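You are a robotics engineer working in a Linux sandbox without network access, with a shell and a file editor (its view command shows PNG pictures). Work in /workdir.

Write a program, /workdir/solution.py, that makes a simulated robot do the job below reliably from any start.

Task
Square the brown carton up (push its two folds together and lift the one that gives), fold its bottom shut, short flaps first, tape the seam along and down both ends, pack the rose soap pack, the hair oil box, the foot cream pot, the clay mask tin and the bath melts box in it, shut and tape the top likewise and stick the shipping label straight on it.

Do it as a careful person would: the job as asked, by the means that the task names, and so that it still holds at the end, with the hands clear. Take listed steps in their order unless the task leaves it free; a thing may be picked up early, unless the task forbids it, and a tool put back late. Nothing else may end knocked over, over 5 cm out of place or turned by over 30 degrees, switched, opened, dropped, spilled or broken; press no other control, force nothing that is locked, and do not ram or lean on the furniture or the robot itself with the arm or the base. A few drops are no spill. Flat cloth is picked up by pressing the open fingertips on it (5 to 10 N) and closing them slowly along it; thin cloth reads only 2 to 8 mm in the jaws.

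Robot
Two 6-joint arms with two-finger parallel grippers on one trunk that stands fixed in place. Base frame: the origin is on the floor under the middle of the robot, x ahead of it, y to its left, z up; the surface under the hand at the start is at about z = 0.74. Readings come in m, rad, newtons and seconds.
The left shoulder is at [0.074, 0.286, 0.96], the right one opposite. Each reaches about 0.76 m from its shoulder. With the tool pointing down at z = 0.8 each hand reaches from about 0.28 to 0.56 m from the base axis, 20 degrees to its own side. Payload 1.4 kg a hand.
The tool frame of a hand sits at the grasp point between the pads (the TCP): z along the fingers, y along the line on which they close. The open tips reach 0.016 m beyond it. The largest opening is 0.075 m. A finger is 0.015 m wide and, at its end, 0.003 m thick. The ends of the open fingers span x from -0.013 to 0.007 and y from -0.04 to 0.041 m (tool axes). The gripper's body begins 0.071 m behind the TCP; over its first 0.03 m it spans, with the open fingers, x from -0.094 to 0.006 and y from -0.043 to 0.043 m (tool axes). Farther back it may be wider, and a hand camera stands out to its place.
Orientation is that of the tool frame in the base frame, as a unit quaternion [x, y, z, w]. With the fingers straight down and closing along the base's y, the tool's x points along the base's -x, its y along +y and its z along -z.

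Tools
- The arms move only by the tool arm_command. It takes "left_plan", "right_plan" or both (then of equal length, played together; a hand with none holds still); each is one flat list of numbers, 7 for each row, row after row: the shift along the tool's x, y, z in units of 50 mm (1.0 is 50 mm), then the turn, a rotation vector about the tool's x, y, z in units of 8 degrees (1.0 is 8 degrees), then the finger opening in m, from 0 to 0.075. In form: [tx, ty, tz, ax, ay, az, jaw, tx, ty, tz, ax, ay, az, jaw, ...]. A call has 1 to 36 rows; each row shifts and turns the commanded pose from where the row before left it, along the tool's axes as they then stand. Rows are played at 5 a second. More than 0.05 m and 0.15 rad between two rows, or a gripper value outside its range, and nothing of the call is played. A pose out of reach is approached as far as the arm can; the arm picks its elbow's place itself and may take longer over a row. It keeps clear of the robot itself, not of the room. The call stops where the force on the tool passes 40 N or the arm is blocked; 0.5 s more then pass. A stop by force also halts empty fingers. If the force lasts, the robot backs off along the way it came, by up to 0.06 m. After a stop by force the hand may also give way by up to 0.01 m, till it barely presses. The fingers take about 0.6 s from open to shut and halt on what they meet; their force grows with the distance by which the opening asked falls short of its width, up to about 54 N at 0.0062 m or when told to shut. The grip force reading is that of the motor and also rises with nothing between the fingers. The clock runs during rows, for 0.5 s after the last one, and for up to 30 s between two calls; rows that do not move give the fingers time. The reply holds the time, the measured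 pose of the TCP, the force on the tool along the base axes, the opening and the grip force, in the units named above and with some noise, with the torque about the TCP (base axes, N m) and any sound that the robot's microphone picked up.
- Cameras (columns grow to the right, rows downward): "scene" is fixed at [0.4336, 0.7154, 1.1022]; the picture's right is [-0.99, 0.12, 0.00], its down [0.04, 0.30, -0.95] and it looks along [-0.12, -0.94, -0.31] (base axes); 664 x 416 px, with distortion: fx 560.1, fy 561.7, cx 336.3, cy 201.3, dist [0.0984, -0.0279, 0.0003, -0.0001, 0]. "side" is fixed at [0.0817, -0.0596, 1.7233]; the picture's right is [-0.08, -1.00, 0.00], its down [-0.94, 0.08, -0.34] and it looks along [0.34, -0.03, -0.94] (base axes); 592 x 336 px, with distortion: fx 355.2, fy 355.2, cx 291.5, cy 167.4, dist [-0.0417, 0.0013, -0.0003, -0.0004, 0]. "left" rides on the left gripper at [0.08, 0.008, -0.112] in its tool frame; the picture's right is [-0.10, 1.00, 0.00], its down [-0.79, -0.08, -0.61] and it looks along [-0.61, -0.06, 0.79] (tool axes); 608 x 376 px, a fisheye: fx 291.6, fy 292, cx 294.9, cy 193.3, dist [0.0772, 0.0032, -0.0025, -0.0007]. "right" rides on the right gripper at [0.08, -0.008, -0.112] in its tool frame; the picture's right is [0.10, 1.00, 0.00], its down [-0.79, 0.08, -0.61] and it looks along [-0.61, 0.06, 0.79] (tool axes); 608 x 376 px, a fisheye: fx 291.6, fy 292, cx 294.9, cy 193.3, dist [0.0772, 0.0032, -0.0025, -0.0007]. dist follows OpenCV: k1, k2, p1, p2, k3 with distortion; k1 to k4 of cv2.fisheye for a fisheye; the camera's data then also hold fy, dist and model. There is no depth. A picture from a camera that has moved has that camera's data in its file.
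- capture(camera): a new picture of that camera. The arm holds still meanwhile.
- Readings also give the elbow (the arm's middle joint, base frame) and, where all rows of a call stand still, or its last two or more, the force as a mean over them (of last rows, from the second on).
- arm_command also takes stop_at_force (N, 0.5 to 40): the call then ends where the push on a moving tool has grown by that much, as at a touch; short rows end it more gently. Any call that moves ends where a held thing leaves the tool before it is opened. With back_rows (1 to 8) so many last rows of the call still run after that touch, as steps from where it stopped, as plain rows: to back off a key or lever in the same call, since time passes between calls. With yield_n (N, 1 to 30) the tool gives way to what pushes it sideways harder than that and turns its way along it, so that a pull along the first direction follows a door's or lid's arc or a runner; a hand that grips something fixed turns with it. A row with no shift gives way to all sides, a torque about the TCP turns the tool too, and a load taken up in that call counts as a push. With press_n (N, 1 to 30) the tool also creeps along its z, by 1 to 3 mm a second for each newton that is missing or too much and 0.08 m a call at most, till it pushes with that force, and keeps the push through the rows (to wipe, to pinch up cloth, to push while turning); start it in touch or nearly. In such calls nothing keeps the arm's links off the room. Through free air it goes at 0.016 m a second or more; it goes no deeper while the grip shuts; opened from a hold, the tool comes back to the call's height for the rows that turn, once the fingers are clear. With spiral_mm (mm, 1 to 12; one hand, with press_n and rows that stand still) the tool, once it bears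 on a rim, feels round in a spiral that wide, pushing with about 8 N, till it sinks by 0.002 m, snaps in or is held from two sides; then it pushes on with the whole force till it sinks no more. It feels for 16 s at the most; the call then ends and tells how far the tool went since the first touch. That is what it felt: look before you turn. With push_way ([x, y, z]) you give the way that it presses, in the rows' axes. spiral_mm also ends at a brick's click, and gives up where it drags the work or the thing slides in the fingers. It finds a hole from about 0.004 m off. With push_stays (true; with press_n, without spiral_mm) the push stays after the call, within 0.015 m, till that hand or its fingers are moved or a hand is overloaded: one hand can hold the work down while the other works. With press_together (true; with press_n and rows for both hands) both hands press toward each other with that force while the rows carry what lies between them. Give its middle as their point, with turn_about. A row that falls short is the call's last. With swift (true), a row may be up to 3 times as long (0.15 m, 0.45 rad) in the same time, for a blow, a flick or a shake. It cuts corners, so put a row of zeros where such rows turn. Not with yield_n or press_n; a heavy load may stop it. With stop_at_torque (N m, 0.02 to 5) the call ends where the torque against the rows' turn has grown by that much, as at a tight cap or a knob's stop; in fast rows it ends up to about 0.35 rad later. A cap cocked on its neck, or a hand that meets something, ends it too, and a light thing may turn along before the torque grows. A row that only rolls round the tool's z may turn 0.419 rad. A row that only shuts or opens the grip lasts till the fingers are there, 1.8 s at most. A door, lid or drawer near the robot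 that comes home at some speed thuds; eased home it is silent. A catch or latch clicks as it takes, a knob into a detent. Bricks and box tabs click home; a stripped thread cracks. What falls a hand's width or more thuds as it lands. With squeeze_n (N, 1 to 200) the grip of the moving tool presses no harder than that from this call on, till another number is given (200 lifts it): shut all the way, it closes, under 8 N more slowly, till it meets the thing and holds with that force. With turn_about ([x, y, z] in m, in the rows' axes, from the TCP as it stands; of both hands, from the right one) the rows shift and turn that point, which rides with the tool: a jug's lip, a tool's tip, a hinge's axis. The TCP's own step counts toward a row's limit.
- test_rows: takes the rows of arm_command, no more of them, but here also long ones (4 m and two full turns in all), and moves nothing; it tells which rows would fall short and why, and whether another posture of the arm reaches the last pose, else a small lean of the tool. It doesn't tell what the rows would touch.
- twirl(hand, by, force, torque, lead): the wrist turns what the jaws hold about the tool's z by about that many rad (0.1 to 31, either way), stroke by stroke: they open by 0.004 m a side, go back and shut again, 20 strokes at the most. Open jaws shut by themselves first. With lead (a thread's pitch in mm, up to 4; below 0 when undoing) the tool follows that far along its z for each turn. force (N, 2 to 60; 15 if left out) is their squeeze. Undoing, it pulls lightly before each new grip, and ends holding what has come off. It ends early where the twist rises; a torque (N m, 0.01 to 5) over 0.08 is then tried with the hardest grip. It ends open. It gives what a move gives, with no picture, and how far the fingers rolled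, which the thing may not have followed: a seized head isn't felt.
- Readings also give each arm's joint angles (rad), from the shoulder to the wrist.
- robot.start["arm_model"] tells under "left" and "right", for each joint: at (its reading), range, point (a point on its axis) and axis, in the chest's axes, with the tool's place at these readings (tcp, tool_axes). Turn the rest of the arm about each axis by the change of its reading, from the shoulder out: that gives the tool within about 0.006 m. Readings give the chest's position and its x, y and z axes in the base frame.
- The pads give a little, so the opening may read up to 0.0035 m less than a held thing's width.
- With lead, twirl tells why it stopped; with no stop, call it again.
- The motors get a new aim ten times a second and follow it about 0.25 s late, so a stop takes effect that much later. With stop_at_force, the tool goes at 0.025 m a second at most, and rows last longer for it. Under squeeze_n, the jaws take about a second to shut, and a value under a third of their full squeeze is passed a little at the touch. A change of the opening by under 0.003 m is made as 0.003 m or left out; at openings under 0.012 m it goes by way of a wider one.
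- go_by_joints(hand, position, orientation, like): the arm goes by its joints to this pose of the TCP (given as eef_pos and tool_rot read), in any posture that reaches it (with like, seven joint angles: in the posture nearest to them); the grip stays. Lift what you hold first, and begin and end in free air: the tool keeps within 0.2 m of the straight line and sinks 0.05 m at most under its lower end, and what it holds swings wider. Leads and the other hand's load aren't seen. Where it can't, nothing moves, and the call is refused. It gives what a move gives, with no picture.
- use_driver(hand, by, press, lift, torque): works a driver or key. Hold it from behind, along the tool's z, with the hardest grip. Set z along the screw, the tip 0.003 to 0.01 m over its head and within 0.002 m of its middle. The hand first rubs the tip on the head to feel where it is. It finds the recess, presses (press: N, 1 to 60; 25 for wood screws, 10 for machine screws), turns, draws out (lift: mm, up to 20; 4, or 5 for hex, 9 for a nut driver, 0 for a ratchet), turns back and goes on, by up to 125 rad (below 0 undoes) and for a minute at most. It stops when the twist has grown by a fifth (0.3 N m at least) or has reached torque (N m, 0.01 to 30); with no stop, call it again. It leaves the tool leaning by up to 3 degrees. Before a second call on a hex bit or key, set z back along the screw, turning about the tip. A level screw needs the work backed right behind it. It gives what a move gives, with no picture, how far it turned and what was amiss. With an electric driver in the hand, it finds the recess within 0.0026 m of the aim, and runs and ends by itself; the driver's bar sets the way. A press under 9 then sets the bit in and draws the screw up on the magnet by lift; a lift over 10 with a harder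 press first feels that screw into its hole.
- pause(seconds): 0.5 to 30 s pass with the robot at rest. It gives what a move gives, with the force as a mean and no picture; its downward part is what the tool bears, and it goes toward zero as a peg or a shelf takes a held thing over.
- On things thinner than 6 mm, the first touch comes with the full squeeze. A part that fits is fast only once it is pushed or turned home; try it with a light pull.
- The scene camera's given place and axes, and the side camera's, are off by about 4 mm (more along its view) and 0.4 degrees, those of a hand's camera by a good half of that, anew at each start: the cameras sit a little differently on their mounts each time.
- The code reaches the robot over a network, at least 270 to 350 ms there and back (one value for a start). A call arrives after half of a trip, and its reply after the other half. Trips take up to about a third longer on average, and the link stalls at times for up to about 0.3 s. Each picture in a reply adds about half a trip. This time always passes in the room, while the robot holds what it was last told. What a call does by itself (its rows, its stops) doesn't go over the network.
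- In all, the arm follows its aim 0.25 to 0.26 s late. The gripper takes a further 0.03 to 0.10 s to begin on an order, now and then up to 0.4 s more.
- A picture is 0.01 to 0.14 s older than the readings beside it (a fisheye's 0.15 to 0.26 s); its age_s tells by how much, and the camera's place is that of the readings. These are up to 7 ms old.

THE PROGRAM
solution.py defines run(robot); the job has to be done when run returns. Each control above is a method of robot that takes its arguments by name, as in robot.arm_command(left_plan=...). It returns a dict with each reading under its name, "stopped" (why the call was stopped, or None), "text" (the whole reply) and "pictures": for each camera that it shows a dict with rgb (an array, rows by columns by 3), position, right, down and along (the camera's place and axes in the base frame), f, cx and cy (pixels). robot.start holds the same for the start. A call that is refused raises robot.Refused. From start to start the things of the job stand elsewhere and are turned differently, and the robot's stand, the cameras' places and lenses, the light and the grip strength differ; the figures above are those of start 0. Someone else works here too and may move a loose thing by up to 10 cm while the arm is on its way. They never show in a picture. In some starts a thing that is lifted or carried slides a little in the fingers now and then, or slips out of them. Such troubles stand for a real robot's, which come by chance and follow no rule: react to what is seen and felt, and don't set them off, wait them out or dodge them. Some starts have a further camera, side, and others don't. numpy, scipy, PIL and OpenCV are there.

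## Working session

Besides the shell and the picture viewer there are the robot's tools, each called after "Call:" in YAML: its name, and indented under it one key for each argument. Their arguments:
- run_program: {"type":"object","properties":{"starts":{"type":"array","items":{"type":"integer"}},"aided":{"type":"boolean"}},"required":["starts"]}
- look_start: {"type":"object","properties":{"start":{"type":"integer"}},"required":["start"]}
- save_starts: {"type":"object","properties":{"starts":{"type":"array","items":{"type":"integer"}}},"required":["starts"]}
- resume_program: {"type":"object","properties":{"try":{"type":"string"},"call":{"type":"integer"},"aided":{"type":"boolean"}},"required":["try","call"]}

Start 0 reads:
t: 0.0
left_eef_pos: [0.272, 0.0387, 0.9557]
left_tool_rot: [0.004, 1.0, 0.0, 0.005]
left_force: [0.2, -0.2, 0.7]
left_torque: [0.03, -0.02, 0.0]
left_width: 0.075
left_finger_force: 0.0
left_joint angles: [0.799, 0.358, 0.0, 1.497, 1.279, 1.578, 0.791]
left_elbow: [0.1379, 0.2189, 1.207]
right_eef_pos: [0.3332, -0.2134, 0.9555]
right_tool_rot: [-0.004, 1.0, 0.003, 0.002]
right_force: [-0.3, 1.1, 0.9]
right_torque: [-0.03, 0.01, 0.01]
right_width: 0.075
right_finger_force: 0.2
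right_joint angles: [0.265, 0.213, 0.0, 1.686, 1.236, 1.566, 0.257]
right_elbow: [0.1331, -0.28, 1.2181]
chest position: [0.0002, 0.0, 0.96]
chest axes: [[1.0, 0.0, 0.0], [0.0, 1.0, 0.0], [0.0, 0.0, 1.0]]
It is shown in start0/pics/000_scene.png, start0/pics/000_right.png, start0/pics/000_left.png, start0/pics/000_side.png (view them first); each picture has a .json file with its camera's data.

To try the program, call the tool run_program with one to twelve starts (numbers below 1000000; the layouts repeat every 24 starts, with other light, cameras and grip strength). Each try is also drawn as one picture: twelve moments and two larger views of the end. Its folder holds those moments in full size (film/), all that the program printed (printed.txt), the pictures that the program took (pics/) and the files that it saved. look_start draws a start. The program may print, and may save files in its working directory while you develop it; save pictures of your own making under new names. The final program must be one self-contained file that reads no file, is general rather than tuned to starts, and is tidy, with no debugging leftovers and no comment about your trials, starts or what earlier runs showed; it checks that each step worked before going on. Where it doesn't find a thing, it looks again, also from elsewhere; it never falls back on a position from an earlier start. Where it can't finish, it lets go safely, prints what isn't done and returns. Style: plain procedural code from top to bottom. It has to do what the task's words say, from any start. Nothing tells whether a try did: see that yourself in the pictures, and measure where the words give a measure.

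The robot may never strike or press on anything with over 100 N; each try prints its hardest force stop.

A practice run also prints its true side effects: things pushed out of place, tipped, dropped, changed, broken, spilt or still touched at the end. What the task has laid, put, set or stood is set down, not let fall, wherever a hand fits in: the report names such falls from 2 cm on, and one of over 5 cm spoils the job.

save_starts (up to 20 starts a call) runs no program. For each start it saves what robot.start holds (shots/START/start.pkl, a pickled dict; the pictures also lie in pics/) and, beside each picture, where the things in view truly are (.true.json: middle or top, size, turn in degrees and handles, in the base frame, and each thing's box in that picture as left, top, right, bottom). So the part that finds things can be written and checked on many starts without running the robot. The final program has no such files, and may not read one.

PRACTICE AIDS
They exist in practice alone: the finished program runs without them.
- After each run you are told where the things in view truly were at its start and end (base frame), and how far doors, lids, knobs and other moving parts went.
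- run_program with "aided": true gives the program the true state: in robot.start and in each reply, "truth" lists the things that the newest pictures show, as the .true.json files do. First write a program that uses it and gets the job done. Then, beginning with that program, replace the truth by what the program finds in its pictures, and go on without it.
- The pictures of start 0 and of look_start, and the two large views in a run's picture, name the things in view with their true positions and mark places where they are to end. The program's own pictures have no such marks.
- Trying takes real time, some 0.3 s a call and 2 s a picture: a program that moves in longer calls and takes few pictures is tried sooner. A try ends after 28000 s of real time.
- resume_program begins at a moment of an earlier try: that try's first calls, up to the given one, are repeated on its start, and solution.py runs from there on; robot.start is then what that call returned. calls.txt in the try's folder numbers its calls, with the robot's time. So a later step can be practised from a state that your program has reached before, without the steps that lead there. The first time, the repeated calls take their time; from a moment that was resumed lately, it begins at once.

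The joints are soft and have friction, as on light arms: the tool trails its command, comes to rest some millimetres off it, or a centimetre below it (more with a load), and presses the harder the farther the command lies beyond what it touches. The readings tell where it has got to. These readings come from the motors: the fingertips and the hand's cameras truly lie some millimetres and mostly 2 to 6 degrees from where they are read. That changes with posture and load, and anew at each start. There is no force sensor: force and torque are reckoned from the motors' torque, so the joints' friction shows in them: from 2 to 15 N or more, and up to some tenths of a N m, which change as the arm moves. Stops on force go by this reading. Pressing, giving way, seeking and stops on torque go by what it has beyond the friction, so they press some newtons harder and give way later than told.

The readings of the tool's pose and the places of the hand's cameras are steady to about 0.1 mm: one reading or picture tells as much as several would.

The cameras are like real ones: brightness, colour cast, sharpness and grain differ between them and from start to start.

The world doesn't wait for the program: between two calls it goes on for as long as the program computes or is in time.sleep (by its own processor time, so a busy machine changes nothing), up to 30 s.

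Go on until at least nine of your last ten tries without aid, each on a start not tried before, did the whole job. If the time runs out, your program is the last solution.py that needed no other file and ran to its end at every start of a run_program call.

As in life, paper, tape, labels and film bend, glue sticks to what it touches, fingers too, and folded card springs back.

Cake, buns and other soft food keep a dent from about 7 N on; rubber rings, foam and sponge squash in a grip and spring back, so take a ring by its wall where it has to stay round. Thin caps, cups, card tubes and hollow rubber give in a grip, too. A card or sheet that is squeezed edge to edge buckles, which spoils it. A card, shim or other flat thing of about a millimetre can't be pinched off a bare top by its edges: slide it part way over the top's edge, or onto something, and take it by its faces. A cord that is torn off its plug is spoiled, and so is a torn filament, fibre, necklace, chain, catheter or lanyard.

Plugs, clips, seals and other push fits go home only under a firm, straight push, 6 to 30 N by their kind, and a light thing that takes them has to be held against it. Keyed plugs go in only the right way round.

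```bash
cd /workdir; ls -laR . | head -60; nproc; free -g; python3 -c "import numpy, scipy, cv2, PIL; print(numpy.__version__, scipy.__version__, cv2.__version__, PIL.__version__)"; python3 --version
```

```text
.:
total 16
drwxr-xr-x  4 agent agent 4096 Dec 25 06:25 .
drwxr-xr-x 22 root  root  4096 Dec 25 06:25 ..
drwxr-xr-x  2 agent agent 4096 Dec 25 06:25 pics
drwxr-xr-x  3 agent agent 4096 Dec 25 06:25 start0

./pics:
total 8
drwxr-xr-x 2 agent agent 4096 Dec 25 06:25 .
drwxr-xr-x 4 agent agent 4096 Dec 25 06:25 ..

./start0:
total 12
drwxr-xr-x 3 agent agent 4096 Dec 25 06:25 .
drwxr-xr-x 4 agent agent 4096 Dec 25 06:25 ..
drwxr-xr-x 2 agent agent 4096 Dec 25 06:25 pics

./start0/pics:
total 1304
drwxr-xr-x 2 agent agent   4096 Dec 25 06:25 .
drwxr-xr-x 3 agent agent   4096 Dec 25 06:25 ..
-rw-r--r-- 1 agent agent    277 Jan  1  1970 000_left.json
-rw-r--r-- 1 agent agent 292526 Jan  1  1970 000_left.png
-rw-r--r-- 1 agent agent    275 Jan  1  1970 000_right.json
-rw-r--r-- 1 agent agent 326297 Jan  1  1970 000_right.png
-rw-r--r-- 1 agent agent    273 Jan  1  1970 000_scene.json
-rw-r--r-- 1 agent agent 403859 Jan  1  1970 000_scene.png
-rw-r--r-- 1 agent agent    280 Jan  1  1970 000_side.json
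-rw-r--r-- 1 agent agent 280447 Jan  1  1970 000_side.png
2
               total        used        free      shared  buff/cache   available
Mem:               3           0           3           0           0           3
Swap:              0           0           0
2.3.5 1.16.1 4.12.0 12.3.0
Python 3.13.15
```

View /workdir/start0/pics/000_scene.png

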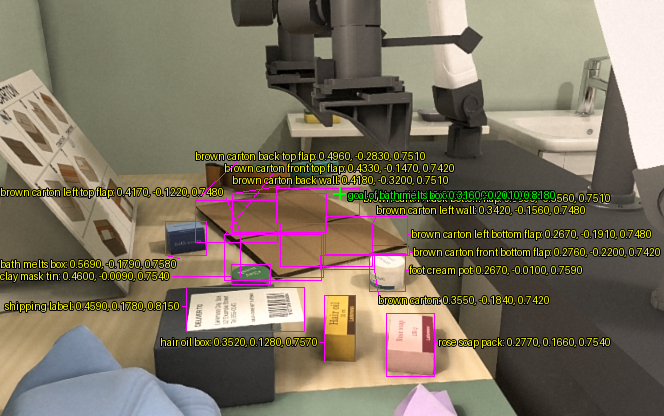

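View /workdir/start0/pics/000_side.png

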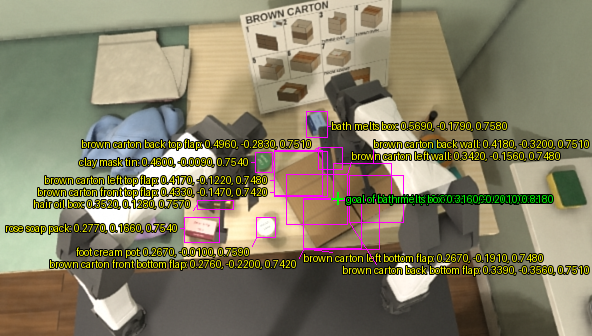

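View /workdir/start0/pics/000_left.png

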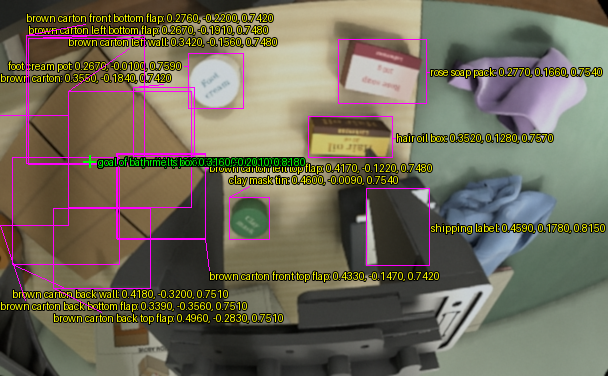

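View /workdir/start0/pics/000_right.png

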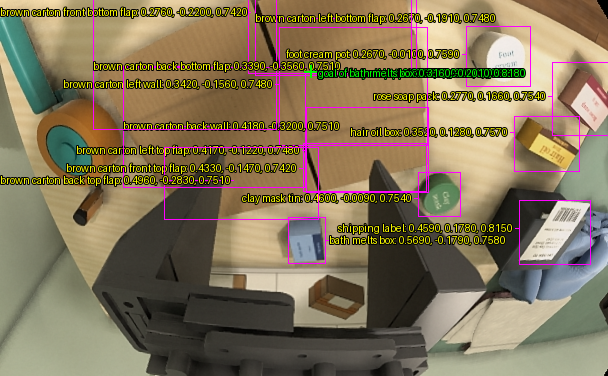

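Call:
save_starts:
  starts: [0,1,2,3,4,5,6,7,8,9,10,11]

```text
shots/0: start.pkl, pics/000_scene.true.json, pics/000_right.true.json, pics/000_left.true.json, pics/000_side.true.json
shots/1: start.pkl, pics/000_scene.true.json, pics/000_right.true.json, pics/000_left.true.json, pics/000_side.true.json
shots/2: start.pkl, pics/000_scene.true.json, pics/000_right.true.json, pics/000_left.true.json, pics/000_side.true.json
shots/3: start.pkl, pics/000_scene.true.json, pics/000_right.true.json, pics/000_left.true.json, pics/000_side.true.json
shots/4: start.pkl, pics/000_scene.true.json, pics/000_right.true.json, pics/000_left.true.json, pics/000_side.true.json
shots/5: start.pkl, pics/000_scene.true.json, pics/000_right.true.json, pics/000_left.true.json, pics/000_side.true.json
shots/6: start.pkl, pics/000_scene.true.json, pics/000_right.true.json, pics/000_left.true.json, pics/000_side.true.json
shots/7: start.pkl, pics/000_scene.true.json, pics/000_right.true.json, pics/000_left.true.json, pics/000_side.true.json
shots/8: start.pkl, pics/000_scene.true.json, pics/000_right.true.json, pics/000_left.true.json, pics/000_side.true.json
shots/9: start.pkl, pics/000_scene.true.json, pics/000_right.true.json, pics/000_left.true.json, pics/000_side.true.json
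shots/10: start.pkl, pics/000_scene.true.json, pics/000_right.true.json, pics/000_left.true.json, pics/000_side.true.json
shots/11: start.pkl, pics/000_scene.true.json, pics/000_right.true.json, pics/000_left.true.json, pics/000_side.true.json
```

```bash
cd /workdir; cat start0/pics/*.json; ls -R shots | head -40
```

```text
{"position": [0.1919, 0.0474, 1.0679], "right": [0.1058, 0.9944, -0.0007], "down": [0.7806, -0.0826, 0.6196], "along": [0.6161, -0.0661, -0.7849], "f": 291.6, "cx": 294.9, "cy": 193.3, "fy": 292.0, "dist": [0.0772, 0.0032, -0.0025, -0.0007], "model": "fisheye", "age_s": 0.215}{"position": [0.2532, -0.2222, 1.066], "right": [-0.1058, 0.9944, 0.0062], "down": [0.7833, 0.0795, 0.6165], "along": [0.6126, 0.0701, -0.7873], "f": 291.6, "cx": 294.9, "cy": 193.3, "fy": 292.0, "dist": [0.0772, 0.0032, -0.0025, -0.0007], "model": "fisheye", "age_s": 0.175}{"position": [0.4336, 0.7154, 1.1022], "right": [-0.9926, 0.1211, 0.0], "down": [0.0371, 0.3038, -0.952], "along": [-0.1153, -0.945, -0.306], "f": 560.1, "cx": 336.3, "cy": 201.3, "fy": 561.7, "dist": [0.0984, -0.0279, 0.0003, -0.0001, 0], "model": "radial", "age_s": 0.03}{"position": [0.0817, -0.0596, 1.7233], "right": [-0.0804, -0.9968, 0.0], "down": [-0.9358, 0.0755, -0.3443], "along": [0.3432, -0.0277, -0.9389], "f": 355.2, "cx": 291.5, "cy": 167.4, "fy": 355.2, "dist": [-0.0417, 0.0013, -0.0003, -0.0004, 0], "model": "radial", "age_s": 0.035}shots:
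0
1
10
11
2
3
4
5
6
7
8
9

shots/0:
pics
start.pkl

shots/0/pics:
000_left.json
000_left.png
000_left.true.json
000_right.json
000_right.png
000_right.true.json
000_scene.json
000_scene.png
000_scene.true.json
000_side.json
000_side.png
000_side.true.json

shots/1:
pics
start.pkl

shots/1/pics:
000_left.json
000_left.png
000_left.true.json
```

```bash
cd /workdir; python3 -c "
import json,pickle
for c in ['scene','side','left','right']:
    print(c); 
    d=json.load(open('shots/0/pics/000_%s.true.json'%c))
    for t in (d if isinstance(d,list) else d.items()): print('  ',t)
s=pickle.load(open('shots/0/start.pkl','rb'))
for k,v in s.items():
    if k=='pictures':
        for c,p in v.items(): print(c,{a:(b if a!='rgb' else b.shape) for a,b in p.items()})
    else: print(k,v)
"
```

```text
scene
   ('time_s', 0.0)
   ('things', [{'name': 'brown carton', 'centre': [0.355, -0.184, 0.742], 'size': [0.21, 0.096, 0.004], 'yaw': -65.0, 'tilt': 0, 'foot_top_z': [0.74, 0.743], 'box': [320, 255, 374, 269]}, {'name': 'rose soap pack', 'centre': [0.277, 0.166, 0.754], 'size': [0.078, 0.05, 0.028], 'yaw': -105.0, 'tilt': 0, 'foot_top_z': [0.74, 0.768], 'box': [386, 313, 434, 376]}, {'name': 'brown carton inside', 'top': [0.316, -0.201, 0.818], 'size': [0.198, 0.138], 'yaw': -65.0}, {'name': 'hair oil box', 'centre': [0.352, 0.128, 0.757], 'size': [0.092, 0.034, 0.034], 'yaw': -99.0, 'tilt': 0, 'foot_top_z': [0.74, 0.774], 'box': [324, 295, 355, 361]}, {'name': 'foot cream pot', 'centre': [0.267, -0.01, 0.759], 'size': [0.05, 0.05, 0.038], 'yaw': 115.0, 'tilt': 0, 'foot_top_z': [0.74, 0.778], 'box': [369, 253, 405, 291]}, {'name': 'clay mask tin', 'centre': [0.46, -0.009, 0.754], 'size': [0.054, 0.054, 0.028], 'yaw': 36.0, 'tilt': 0, 'foot_top_z': [0.74, 0.768], 'box': [231, 264, 270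, 284]}, {'name': 'bath melts box', 'centre': [0.569, -0.179, 0.758], 'size': [0.056, 0.046, 0.036], 'yaw': -163.0, 'tilt': 0, 'foot_top_z': [0.74, 0.776], 'box': [165, 221, 206, 255]}, {'name': 'shipping label', 'centre': [0.459, 0.178, 0.815], 'size': [0.076, 0.114, 0.0], 'yaw': -87.0, 'tilt': 0, 'foot_top_z': [0.814, 0.816], 'box': [186, 287, 304, 331]}, {'name': 'brown carton left wall', 'centre': [0.342, -0.156, 0.748], 'moves': 'turns', 'axis': [-0.91, -0.42, 0.0], 'pivot': [0.374, -0.224, 0.749], 'now': 2.0, 'shut_open': [90.0, 0.0], 'box': [280, 223, 372, 266]}, {'name': 'brown carton left bottom flap', 'centre': [0.267, -0.191, 0.748], 'handles': [[0.25, -0.225, 0.749]], 'moves': 'turns', 'axis': [0.42, -0.91, 0.03], 'pivot': [0.302, -0.175, 0.748], 'now': 0.0, 'shut_open': [90.0, 0.0], 'box': [325, 216, 407, 254]}, {'name': 'brown carton front bottom flap', 'centre': [0.276, -0.22, 0.742], 'handles': [[0.235, -0.201, 0.742]], 'moves': 'turns', 'axis': [-0.42, 0.91, 0.0], 'pivot': [0.311, -0.204, 0.742], 'now': 0.0, 'shut_open': [90.0, 0.0], 'box': [372, 245, 409, 255]}, {'name': 'brown carton left top flap', 'centre': [0.417, -0.122, 0.748], 'handles': [[0.444, -0.109, 0.748]], 'moves': 'turns', 'axis': [-0.42, 0.91, -0.03], 'pivot': [0.382, -0.138, 0.748], 'now': 0.0, 'shut_open': [90.0, 0.0], 'box': [240, 232, 323, 277]}, {'name': 'brown carton back wall', 'centre': [0.418, -0.32, 0.751], 'moves': 'turns', 'axis': [-0.91, -0.42, 0.0], 'pivot': [0.462, -0.415, 0.749], 'now': 178.0, 'shut_open': [90.0, 0.0], 'box': [232, 193, 326, 232]}, {'name': 'brown carton front top flap', 'centre': [0.433, -0.147, 0.742], 'handles': [[0.46, -0.135, 0.742]], 'moves': 'turns', 'axis': [0.42, -0.91, 0.0], 'pivot': [0.398, -0.163, 0.742], 'now': 0.0, 'shut_open': [90.0, 0.0],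 'box': [224, 234, 321, 280]}, {'name': 'brown carton back bottom flap', 'centre': [0.339, -0.356, 0.751], 'handles': [[0.326, -0.399, 0.751]], 'moves': 'turns', 'axis': [0.42, -0.91, 0.0], 'pivot': [0.374, -0.34, 0.751], 'now': 0.0, 'shut_open': [90.0, 0.0], 'box': [276, 188, 359, 223]}, {'name': 'brown carton back top flap', 'centre': [0.496, -0.283, 0.751], 'handles': [[0.523, -0.271, 0.751]], 'moves': 'turns', 'axis': [-0.42, 0.91, 0.0], 'pivot': [0.461, -0.299, 0.751], 'now': 0.0, 'shut_open': [90.0, 0.0], 'box': [195, 200, 277, 242]}])
side
   ('time_s', 0.0)
   ('things', [{'name': 'brown carton', 'centre': [0.355, -0.184, 0.742], 'size': [0.21, 0.096, 0.004], 'yaw': -65.0, 'tilt': 0, 'foot_top_z': [0.74, 0.743]}, {'name': 'rose soap pack', 'centre': [0.277, 0.166, 0.754], 'size': [0.078, 0.05, 0.028], 'yaw': -105.0, 'tilt': 0, 'foot_top_z': [0.74, 0.768], 'box': [184, 217, 219, 242]}, {'name': 'brown carton inside', 'top': [0.316, -0.201, 0.818], 'size': [0.198, 0.138], 'yaw': -65.0}, {'name': 'hair oil box', 'centre': [0.352, 0.128, 0.757], 'size': [0.092, 0.034, 0.034], 'yaw': -99.0, 'tilt': 0, 'foot_top_z': [0.74, 0.774], 'box': [197, 200, 233, 209]}, {'name': 'foot cream pot', 'centre': [0.267, -0.01, 0.759], 'size': [0.05, 0.05, 0.038], 'yaw': 115.0, 'tilt': 0, 'foot_top_z': [0.74, 0.778], 'box': [256, 217, 275, 237]}, {'name': 'clay mask tin', 'centre': [0.46, -0.009, 0.754], 'size': [0.054, 0.054, 0.028], 'yaw': 36.0, 'tilt': 0, 'foot_top_z': [0.74, 0.768], 'box': [255, 152, 272, 172]}, {'name': 'bath melts box', 'centre': [0.569, -0.179, 0.758], 'size': [0.056, 0.046, 0.036], 'yaw': -163.0, 'tilt': 0, 'foot_top_z': [0.74, 0.776], 'box': [306, 111, 327, 137]}, {'name': 'shipping label', 'centre': [0.459, 0.178, 0.815], 'size': [0.076, 0.114, 0.0], 'yaw': -87.0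, 'tilt': 0, 'foot_top_z': [0.814, 0.816]}, {'name': 'brown carton left wall', 'centre': [0.342, -0.156, 0.748], 'moves': 'turns', 'axis': [-0.91, -0.42, 0.0], 'pivot': [0.374, -0.224, 0.749], 'now': 2.0, 'shut_open': [90.0, 0.0], 'box': [286, 174, 347, 224]}, {'name': 'brown carton left bottom flap', 'centre': [0.267, -0.191, 0.748], 'handles': [[0.25, -0.225, 0.749]], 'moves': 'turns', 'axis': [0.42, -0.91, 0.03], 'pivot': [0.302, -0.175, 0.748], 'now': 0.0, 'shut_open': [90.0, 0.0], 'box': [303, 198, 361, 248]}, {'name': 'brown carton front bottom flap', 'centre': [0.276, -0.22, 0.742], 'handles': [[0.235, -0.201, 0.742]], 'moves': 'turns', 'axis': [-0.42, 0.91, 0.0], 'pivot': [0.311, -0.204, 0.742], 'now': 0.0, 'shut_open': [90.0, 0.0], 'box': [303, 199, 379, 249]}, {'name': 'brown carton left top flap', 'centre': [0.417, -0.122, 0.748], 'handles': [[0.444, -0.109, 0.748]], 'moves': 'turns', 'axis': [-0.42, 0.91, -0.03], 'pivot': [0.382, -0.138, 0.748], 'now': 0.0, 'shut_open': [90.0, 0.0], 'box': [274, 151, 327, 196]}, {'name': 'brown carton back wall', 'centre': [0.418, -0.32, 0.751], 'moves': 'turns', 'axis': [-0.91, -0.42, 0.0], 'pivot': [0.462, -0.415, 0.749], 'now': 178.0, 'shut_open': [90.0, 0.0], 'box': [333, 163, 391, 200]}, {'name': 'brown carton front top flap', 'centre': [0.433, -0.147, 0.742], 'handles': [[0.46, -0.135, 0.742]], 'moves': 'turns', 'axis': [0.42, -0.91, 0.0], 'pivot': [0.398, -0.163, 0.742], 'now': 0.0, 'shut_open': [90.0, 0.0], 'box': [274, 150, 322, 195]}, {'name': 'brown carton back bottom flap', 'centre': [0.339, -0.356, 0.751], 'handles': [[0.326, -0.399, 0.751]], 'moves': 'turns', 'axis': [0.42, -0.91, 0.0], 'pivot': [0.374, -0.34, 0.751], 'now': 0.0, 'shut_open': [90.0, 0.0], 'box': [349, 175, 403, 222]}, {'name': 'brown carton back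 top flap', 'centre': [0.496, -0.283, 0.751], 'handles': [[0.523, -0.271, 0.751]], 'moves': 'turns', 'axis': [-0.42, 0.91, 0.0], 'pivot': [0.461, -0.299, 0.751], 'now': 0.0, 'shut_open': [90.0, 0.0], 'box': [318, 147, 342, 169]}])
left
   ('time_s', 0.0)
   ('things', [{'name': 'brown carton', 'centre': [0.355, -0.184, 0.742], 'size': [0.21, 0.096, 0.004], 'yaw': -65.0, 'tilt': 0, 'foot_top_z': [0.74, 0.743], 'box': [133, 87, 194, 156]}, {'name': 'rose soap pack', 'centre': [0.277, 0.166, 0.754], 'size': [0.078, 0.05, 0.028], 'yaw': -105.0, 'tilt': 0, 'foot_top_z': [0.74, 0.768], 'box': [338, 39, 426, 103]}, {'name': 'brown carton inside', 'top': [0.316, -0.201, 0.818], 'size': [0.198, 0.138], 'yaw': -65.0}, {'name': 'hair oil box', 'centre': [0.352, 0.128, 0.757], 'size': [0.092, 0.034, 0.034], 'yaw': -99.0, 'tilt': 0, 'foot_top_z': [0.74, 0.774], 'box': [308, 116, 392, 157]}, {'name': 'foot cream pot', 'centre': [0.267, -0.01, 0.759], 'size': [0.05, 0.05, 0.038], 'yaw': 115.0, 'tilt': 0, 'foot_top_z': [0.74, 0.778], 'box': [188, 53, 243, 108]}, {'name': 'clay mask tin', 'centre': [0.46, -0.009, 0.754], 'size': [0.054, 0.054, 0.028], 'yaw': 36.0, 'tilt': 0, 'foot_top_z': [0.74, 0.768], 'box': [229, 197, 269, 239]}, {'name': 'bath melts box', 'centre': [0.569, -0.179, 0.758], 'size': [0.056, 0.046, 0.036], 'yaw': -163.0, 'tilt': 0, 'foot_top_z': [0.74, 0.776]}, {'name': 'shipping label', 'centre': [0.459, 0.178, 0.815], 'size': [0.076, 0.114, 0.0], 'yaw': -87.0, 'tilt': 0, 'foot_top_z': [0.814, 0.816], 'box': [366, 188, 429, 265]}, {'name': 'brown carton left wall', 'centre': [0.342, -0.156, 0.748], 'moves': 'turns', 'axis': [-0.91, -0.42, 0.0], 'pivot': [0.374, -0.224, 0.749], 'now': 2.0, 'shut_open': [90.0, 0.0], 'box': [68, 91, 191, 207]}, {'name': 'brown carton left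 bottom flap', 'centre': [0.267, -0.191, 0.748], 'handles': [[0.25, -0.225, 0.749]], 'moves': 'turns', 'axis': [0.42, -0.91, 0.03], 'pivot': [0.302, -0.175, 0.748], 'now': 0.0, 'shut_open': [90.0, 0.0], 'box': [28, 38, 144, 164]}, {'name': 'brown carton front bottom flap', 'centre': [0.276, -0.22, 0.742], 'handles': [[0.235, -0.201, 0.742]], 'moves': 'turns', 'axis': [-0.42, 0.91, 0.0], 'pivot': [0.311, -0.204, 0.742], 'now': 0.0, 'shut_open': [90.0, 0.0], 'box': [26, 35, 144, 163]}, {'name': 'brown carton left top flap', 'centre': [0.417, -0.122, 0.748], 'handles': [[0.444, -0.109, 0.748]], 'moves': 'turns', 'axis': [-0.42, 0.91, -0.03], 'pivot': [0.382, -0.138, 0.748], 'now': 0.0, 'shut_open': [90.0, 0.0], 'box': [116, 153, 205, 238]}, {'name': 'brown carton back wall', 'centre': [0.418, -0.32, 0.751], 'moves': 'turns', 'axis': [-0.91, -0.42, 0.0], 'pivot': [0.462, -0.415, 0.749], 'now': 178.0, 'shut_open': [90.0, 0.0], 'box': [12, 157, 119, 264]}, {'name': 'brown carton front top flap', 'centre': [0.433, -0.147, 0.742], 'handles': [[0.46, -0.135, 0.742]], 'moves': 'turns', 'axis': [0.42, -0.91, 0.0], 'pivot': [0.398, -0.163, 0.742], 'now': 0.0, 'shut_open': [90.0, 0.0], 'box': [117, 154, 205, 239]}, {'name': 'brown carton back bottom flap', 'centre': [0.339, -0.356, 0.751], 'handles': [[0.326, -0.399, 0.751]], 'moves': 'turns', 'axis': [0.42, -0.91, 0.0], 'pivot': [0.374, -0.34, 0.751], 'now': 0.0, 'shut_open': [90.0, 0.0], 'box': [-17, 115, 68, 225]}, {'name': 'brown carton back top flap', 'centre': [0.496, -0.283, 0.751], 'handles': [[0.523, -0.271, 0.751]], 'moves': 'turns', 'axis': [-0.42, 0.91, 0.0], 'pivot': [0.461, -0.299, 0.751], 'now': 0.0, 'shut_open': [90.0, 0.0], 'box': [53, 208, 150, 288]}])
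right
   ('time_s', 0.0)
   ('things', [{'name': 'brown carton', 'centre': [0.355, -0.184, 0.742], 'size': [0.21, 0.096, 0.004], 'yaw': -65.0, 'tilt': 0, 'foot_top_z': [0.74, 0.743]}, {'name': 'rose soap pack', 'centre': [0.277, 0.166, 0.754], 'size': [0.078, 0.05, 0.028], 'yaw': -105.0, 'tilt': 0, 'foot_top_z': [0.74, 0.768], 'box': [552, 62, 618, 135]}, {'name': 'brown carton inside', 'top': [0.316, -0.201, 0.818], 'size': [0.198, 0.138], 'yaw': -65.0}, {'name': 'hair oil box', 'centre': [0.352, 0.128, 0.757], 'size': [0.092, 0.034, 0.034], 'yaw': -99.0, 'tilt': 0, 'foot_top_z': [0.74, 0.774], 'box': [514, 116, 579, 171]}, {'name': 'foot cream pot', 'centre': [0.267, -0.01, 0.759], 'size': [0.05, 0.05, 0.038], 'yaw': 115.0, 'tilt': 0, 'foot_top_z': [0.74, 0.778], 'box': [466, 26, 530, 86]}, {'name': 'clay mask tin', 'centre': [0.46, -0.009, 0.754], 'size': [0.054, 0.054, 0.028], 'yaw': 36.0, 'tilt': 0, 'foot_top_z': [0.74, 0.768], 'box': [418, 172, 460, 216]}, {'name': 'bath melts box', 'centre': [0.569, -0.179, 0.758], 'size': [0.056, 0.046, 0.036], 'yaw': -163.0, 'tilt': 0, 'foot_top_z': [0.74, 0.776], 'box': [288, 217, 325, 263]}, {'name': 'shipping label', 'centre': [0.459, 0.178, 0.815], 'size': [0.076, 0.114, 0.0], 'yaw': -87.0, 'tilt': 0, 'foot_top_z': [0.814, 0.816], 'box': [519, 200, 590, 264]}, {'name': 'brown carton left wall', 'centre': [0.342, -0.156, 0.748], 'moves': 'turns', 'axis': [-0.91, -0.42, 0.0], 'pivot': [0.374, -0.224, 0.749], 'now': 2.0, 'shut_open': [90.0, 0.0], 'box': [279, 27, 427, 145]}, {'name': 'brown carton left bottom flap', 'centre': [0.267, -0.191, 0.748], 'handles': [[0.25, -0.225, 0.749]], 'moves': 'turns', 'axis': [0.42, -0.91, 0.03], 'pivot': [0.302, -0.175, 0.748], 'now': 0.0, 'shut_open': [90.0, 0.0], 'box': [255, -43, 416, 75]},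 {'name': 'brown carton front bottom flap', 'centre': [0.276, -0.22, 0.742], 'handles': [[0.235, -0.201, 0.742]], 'moves': 'turns', 'axis': [-0.42, 0.91, 0.0], 'pivot': [0.311, -0.204, 0.742], 'now': 0.0, 'shut_open': [90.0, 0.0], 'box': [248, -46, 411, 73]}, {'name': 'brown carton left top flap', 'centre': [0.417, -0.122, 0.748], 'handles': [[0.444, -0.109, 0.748]], 'moves': 'turns', 'axis': [-0.42, 0.91, -0.03], 'pivot': [0.382, -0.138, 0.748], 'now': 0.0, 'shut_open': [90.0, 0.0], 'box': [306, 107, 428, 192]}, {'name': 'brown carton back wall', 'centre': [0.418, -0.32, 0.751], 'moves': 'turns', 'axis': [-0.91, -0.42, 0.0], 'pivot': [0.462, -0.415, 0.749], 'now': 178.0, 'shut_open': [90.0, 0.0], 'box': [123, 67, 305, 187]}, {'name': 'brown carton front top flap', 'centre': [0.433, -0.147, 0.742], 'handles': [[0.46, -0.135, 0.742]], 'moves': 'turns', 'axis': [0.42, -0.91, 0.0], 'pivot': [0.398, -0.163, 0.742], 'now': 0.0, 'shut_open': [90.0, 0.0], 'box': [303, 143, 426, 191]}, {'name': 'brown carton back bottom flap', 'centre': [0.339, -0.356, 0.751], 'handles': [[0.326, -0.399, 0.751]], 'moves': 'turns', 'axis': [0.42, -0.91, 0.0], 'pivot': [0.374, -0.34, 0.751], 'now': 0.0, 'shut_open': [90.0, 0.0], 'box': [93, -2, 276, 129]}, {'name': 'brown carton back top flap', 'centre': [0.496, -0.283, 0.751], 'handles': [[0.523, -0.271, 0.751]], 'moves': 'turns', 'axis': [-0.42, 0.91, 0.0], 'pivot': [0.461, -0.299, 0.751], 'now': 0.0, 'shut_open': [90.0, 0.0], 'box': [164, 147, 318, 219]}])
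stopped None
text t: 0.0
left_eef_pos: [0.272, 0.0387, 0.9557]
left_tool_rot: [0.004, 1.0, 0.0, 0.005]
left_force: [0.2, -0.2, 0.7]
left_torque: [0.03, -0.02, 0.0]
left_width: 0.075
left_finger_force: 0.0
left_joint angles: [0.799, 0.358, 0.0, 1.497, 1.279, 1.578, 0.791]
left_elbow: [0.1379, 0.2189, 1.207]
right_eef_pos: [0.3332, -0.2134, 0.9555]
right_tool_rot: [-0.004, 1.0, 0.003, 0.002]
right_force: [-0.3, 1.1, 0.9]
right_torque: [-0.03, 0.01, 0.01]
right_width: 0.075
right_finger_force: 0.2
right_joint angles: [0.265, 0.213, 0.0, 1.686, 1.236, 1.566, 0.257]
right_elbow: [0.1331, -0.28, 1.2181]
chest position: [0.0002, 0.0, 0.96]
chest axes: [[1.0, 0.0, 0.0], [0.0, 1.0, 0.0], [0.0, 0.0, 1.0]]
t 0.0
left_eef_pos [0.272, 0.0387, 0.9557]
left_tool_rot [0.004, 1.0, 0.0, 0.005]
left_force [0.2, -0.2, 0.7]
left_torque [0.03, -0.02, 0.0]
left_width 0.075
left_finger_force 0.0
left_joint angles [0.799, 0.358, 0.0, 1.497, 1.279, 1.578, 0.791]
left_elbow [0.1379, 0.2189, 1.207]
right_eef_pos [0.3332, -0.2134, 0.9555]
right_tool_rot [-0.004, 1.0, 0.003, 0.002]
right_force [-0.3, 1.1, 0.9]
right_torque [-0.03, 0.01, 0.01]
right_width 0.075
right_finger_force 0.2
right_joint angles [0.265, 0.213, 0.0, 1.686, 1.236, 1.566, 0.257]
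right_elbow [0.1331, -0.28, 1.2181]
chest position [0.0002, 0.0, 0.96]
chest axes [[1.0, 0.0, 0.0], [0.0, 1.0, 0.0], [0.0, 0.0, 1.0]]
scene {'position': array([0.4336, 0.7154, 1.1022]), 'right': array([-0.9926,  0.1211,  0.    ]), 'down': array([ 0.0371,  0.3038, -0.952 ]), 'along': array([-0.1153, -0.945 , -0.306 ]), 'f': 560.1, 'cx': 336.3, 'cy': 201.3, 'fy': 561.7, 'dist': array([ 0.0984, -0.0279,  0.0003, -0.0001,  0.    ]), 'model': 'radial', 'age_s': 0.03, 'rgb': (416, 664, 3)}
right {'position': array([ 0.2532, -0.2222,  1.066 ]), 'right': array([-0.1058,  0.9944,  0.0062]), 'down': array([0.7833, 0.0795, 0.6165]), 'along': array([ 0.6126,  0.0701, -0.7873]), 'f': 291.6, 'cx': 294.9, 'cy': 193.3, 'fy': 292.0, 'dist': array([ 0.0772,  0.0032, -0.0025, -0.0007]), 'model': 'fisheye', 'age_s': 0.175, 'rgb': (376, 608, 3)}
left {'position': array([0.1919, 0.0474, 1.0679]), 'right': array([ 1.058e-01,  9.944e-01, -7.000e-04]), 'down': array([ 0.7806, -0.0826,  0.6196]), 'along': array([ 0.6161, -0.0661, -0.7849]), 'f': 291.6, 'cx': 294.9, 'cy': 193.3, 'fy': 292.0, 'dist': array([ 0.0772,  0.0032, -0.0025, -0.0007]), 'model': 'fisheye', 'age_s': 0.215, 'rgb': (376, 608, 3)}
side {'position': array([ 0.0817, -0.0596,  1.7233]), 'right': array([-0.0804, -0.9968,  0.    ]), 'down': array([-0.9358,  0.0755, -0.3443]), 'along': array([ 0.3432, -0.0277, -0.9389]), 'f': 355.2, 'cx': 291.5, 'cy': 167.4, 'fy': 355.2, 'dist': array([-0.0417,  0.0013, -0.0003, -0.0004,  0.    ]), 'model': 'radial', 'age_s': 0.035, 'rgb': (336, 592, 3)}
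arm_model {'left': {'at': [0.79919, 0.35727, 0.0, 1.49732, 1.27933, 1.57708, 0.79029], 'range': [[-2.58309, 3.01942], [-1.53589, 2.05949], [0.0, 0.0], [0.03491, 3.05433], [-1.53589, 1.53589], [0.03491, 3.10669], [-2.05949, 2.05949]], 'point': [[0.06, 0.3, -0.0409], [0.0739, 0.2856, 0.0], [0.0739, 0.2856, 0.0], [0.1383, 0.2195, 0.2473], [0.314, 0.0388, 0.2363], [0.342, 0.0101, 0.1626], [0.3148, 0.0384, 0.127]], 'axis': [[0.0, 0.0, -1.0], [0.7168, 0.6973, 0.0], [0.0, 0.0, 0.0], [0.7168, 0.6973, 0.0], [0.7168, 0.6973, 0.0], [0.6972, -0.7168, 0.0075], [-0.0098, 0.0009, 1.0]], 'slides': [False, False, False, False, False, False, False], 'tcp': [0.2721, 0.0387, -0.0044], 'tool_axes': [[-0.9999, 0.0088, -0.0098], [0.0088, 1.0, -0.0008], [0.0098, -0.0009, -1.0]]}, 'right': {'at': [0.26494, 0.21293, 0.0, 1.68512, 1.23587, 1.56486, 0.25709], 'range': [[-2.58309, 3.01942], [-1.53589, 2.05949], [0.0, 0.0], [0.03491, 3.05433], [-1.53589, 1.53589], [0.03491, 3.10669], [-2.05949, 2.05949]], 'point': [[0.06, -0.3, -0.0409], [0.0793, -0.2947, 0.0], [0.0793, -0.2947, 0.0], [0.1331, -0.2801, 0.258], [0.3756, -0.2143, 0.2361], [0.4143, -0.2039, 0.1624], [0.3764, -0.2139, 0.1268]], 'axis': [[0.0, 0.0, 1.0], [-0.2619, 0.9651, 0.0], [0.0, 0.0, 0.0], [-0.2619, 0.9651, 0.0], [-0.2619, 0.9651, 0.0], [-0.9651, -0.2619, -0.0077], [0.0059, 0.0077, -1.0]], 'slides': [False, False, False, False, False, False, False], 'tcp': [0.3332, -0.2133, -0.0045], 'tool_axes': [[-1.0, -0.0078, -0.006], [-0.0078, 0.9999, 0.0077], [0.0059, 0.0077, -1.0]]}}
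```

Call:
save_starts:
  starts: [12,13,14,15,16,17,18,19,20,21,22,23]

```text
shots/12: start.pkl, pics/000_scene.true.json, pics/000_right.true.json, pics/000_left.true.json, pics/000_side.true.json
shots/13: start.pkl, pics/000_scene.true.json, pics/000_right.true.json, pics/000_left.true.json, pics/000_side.true.json
shots/14: start.pkl, pics/000_scene.true.json, pics/000_right.true.json, pics/000_left.true.json, pics/000_side.true.json
shots/15: start.pkl, pics/000_scene.true.json, pics/000_right.true.json, pics/000_left.true.json, pics/000_side.true.json
shots/16: start.pkl, pics/000_scene.true.json, pics/000_right.true.json, pics/000_left.true.json, pics/000_side.true.json
shots/17: start.pkl, pics/000_scene.true.json, pics/000_right.true.json, pics/000_left.true.json, pics/000_side.true.json
shots/18: start.pkl, pics/000_scene.true.json, pics/000_right.true.json, pics/000_left.true.json, pics/000_side.true.json
shots/19: start.pkl, pics/000_scene.true.json, pics/000_right.true.json, pics/000_left.true.json, pics/000_side.true.json
shots/20: start.pkl, pics/000_scene.true.json, pics/000_right.true.json, pics/000_left.true.json, pics/000_side.true.json
shots/21: start.pkl, pics/000_scene.true.json, pics/000_right.true.json, pics/000_left.true.json, pics/000_side.true.json
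shots/22: start.pkl, pics/000_scene.true.json, pics/000_right.true.json, pics/000_left.true.json, pics/000_side.true.json
shots/23: start.pkl, pics/000_scene.true.json, pics/000_right.true.json, pics/000_left.true.json, pics/000_side.true.json
```

```bash
cd /workdir; mkdir -p tmp; cat > tools_m.py <<'E'
import cv2, numpy as np, sys
def montage(files, out, cols=2, scale=1.0, labels=None):
    ims=[cv2.imread(f) if isinstance(f,str) else f for f in files]
    ims=[(i if i is not None else np.zeros((100,100,3),np.uint8)) for i in ims]
    ims=[cv2.resize(i,None,fx=scale,fy=scale,interpolation=cv2.INTER_CUBIC if scale>1 else cv2.INTER_AREA) for i in ims]
    h=max(i.shape[0] for i in ims); w=max(i.shape[1] for i in ims)
    rows=(len(ims)+cols-1)//cols
    M=np.zeros((rows*h,cols*w,3),np.uint8)
    for k,i in enumerate(ims):
        r,c=divmod(k,cols); M[r*h:r*h+i.shape[0],c*w:c*w+i.shape[1]]=i
        lab=labels[k] if labels else (files[k][-28:] if isinstance(files[k],str) else str(k))
        cv2.putText(M,str(lab),(c*w+3,r*h+14),0,0.45,(0,0,0),3); cv2.putText(M,str(lab),(c*w+3,r*h+14),0,0.45,(0,255,255),1)
    cv2.imwrite(out,M)
if __name__=='__main__':
    montage(sys.argv[4:],sys.argv[1],int(sys.argv[2]),float(sys.argv[3]))
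E
python3 tools_m.py tmp/m0.png 2 1.5 shots/0/pics/000_{scene,side,left,right}.png; ls shots/*/pics/*side.png | wc -l;  ls shots/*/pics/*side.png
```

```text
24
shots/0/pics/000_side.png
shots/1/pics/000_side.png
shots/10/pics/000_side.png
shots/11/pics/000_side.png
shots/12/pics/000_side.png
shots/13/pics/000_side.png
shots/14/pics/000_side.png
shots/15/pics/000_side.png
shots/16/pics/000_side.png
shots/17/pics/000_side.png
shots/18/pics/000_side.png
shots/19/pics/000_side.png
shots/2/pics/000_side.png
shots/20/pics/000_side.png
shots/21/pics/000_side.png
shots/22/pics/000_side.png
shots/23/pics/000_side.png
shots/3/pics/000_side.png
shots/4/pics/000_side.png
shots/5/pics/000_side.png
shots/6/pics/000_side.png
shots/7/pics/000_side.png
shots/8/pics/000_side.png
shots/9/pics/000_side.png
```

View /workdir/tmp/m0.png

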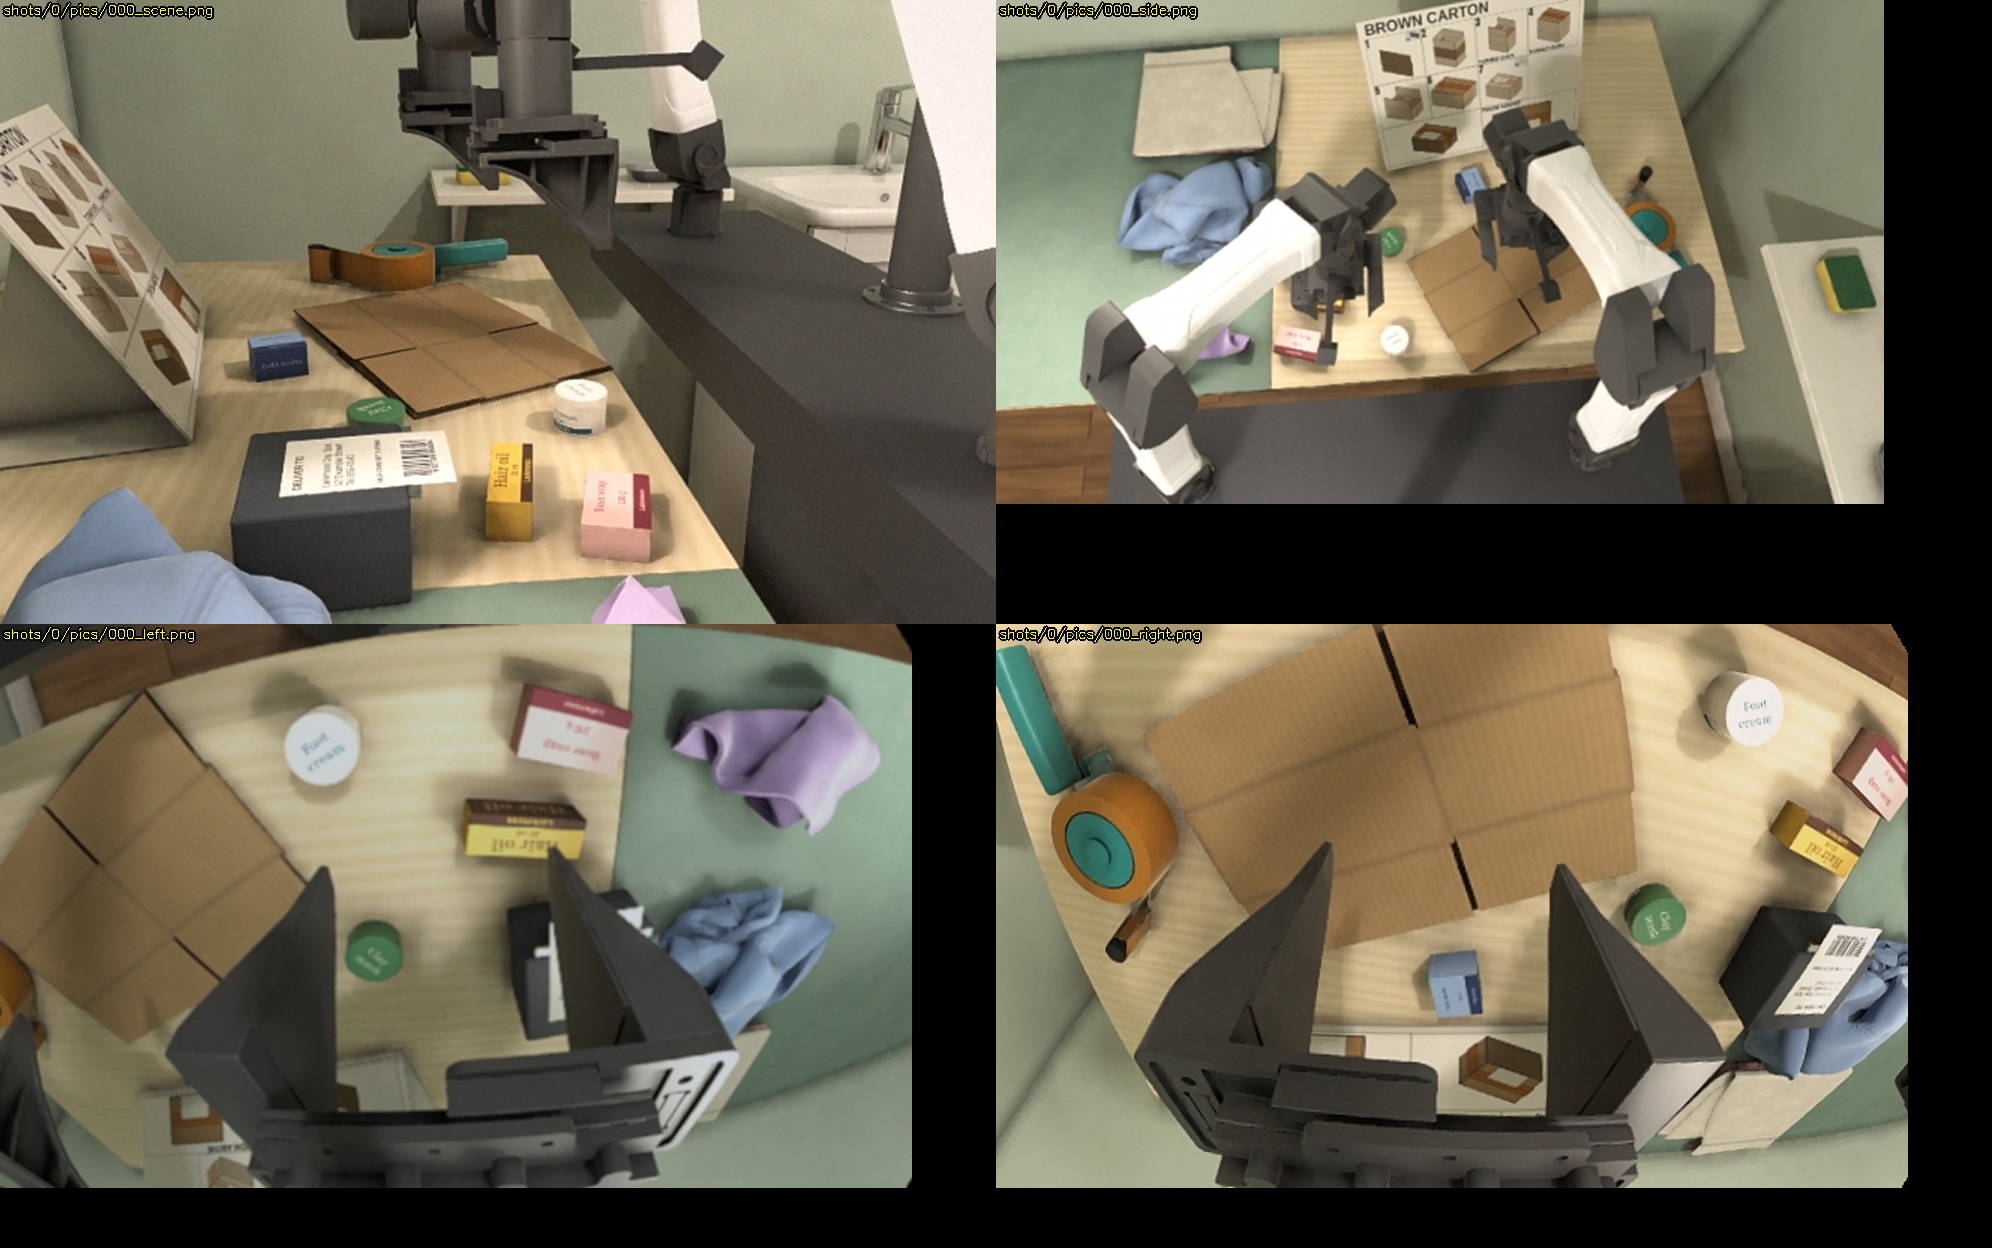

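```bash
cd /workdir; python3 tools_m.py tmp/m1.png 3 1.1 shots/{1,2,3,4,5,6,7,8,9,10,11,12}/pics/000_side.png; python3 tools_m.py tmp/m2.png 3 1.1 shots/{13,14,15,16,17,18,19,20,21,22,23,0}/pics/000_side.png
```

```text
(no output)
```

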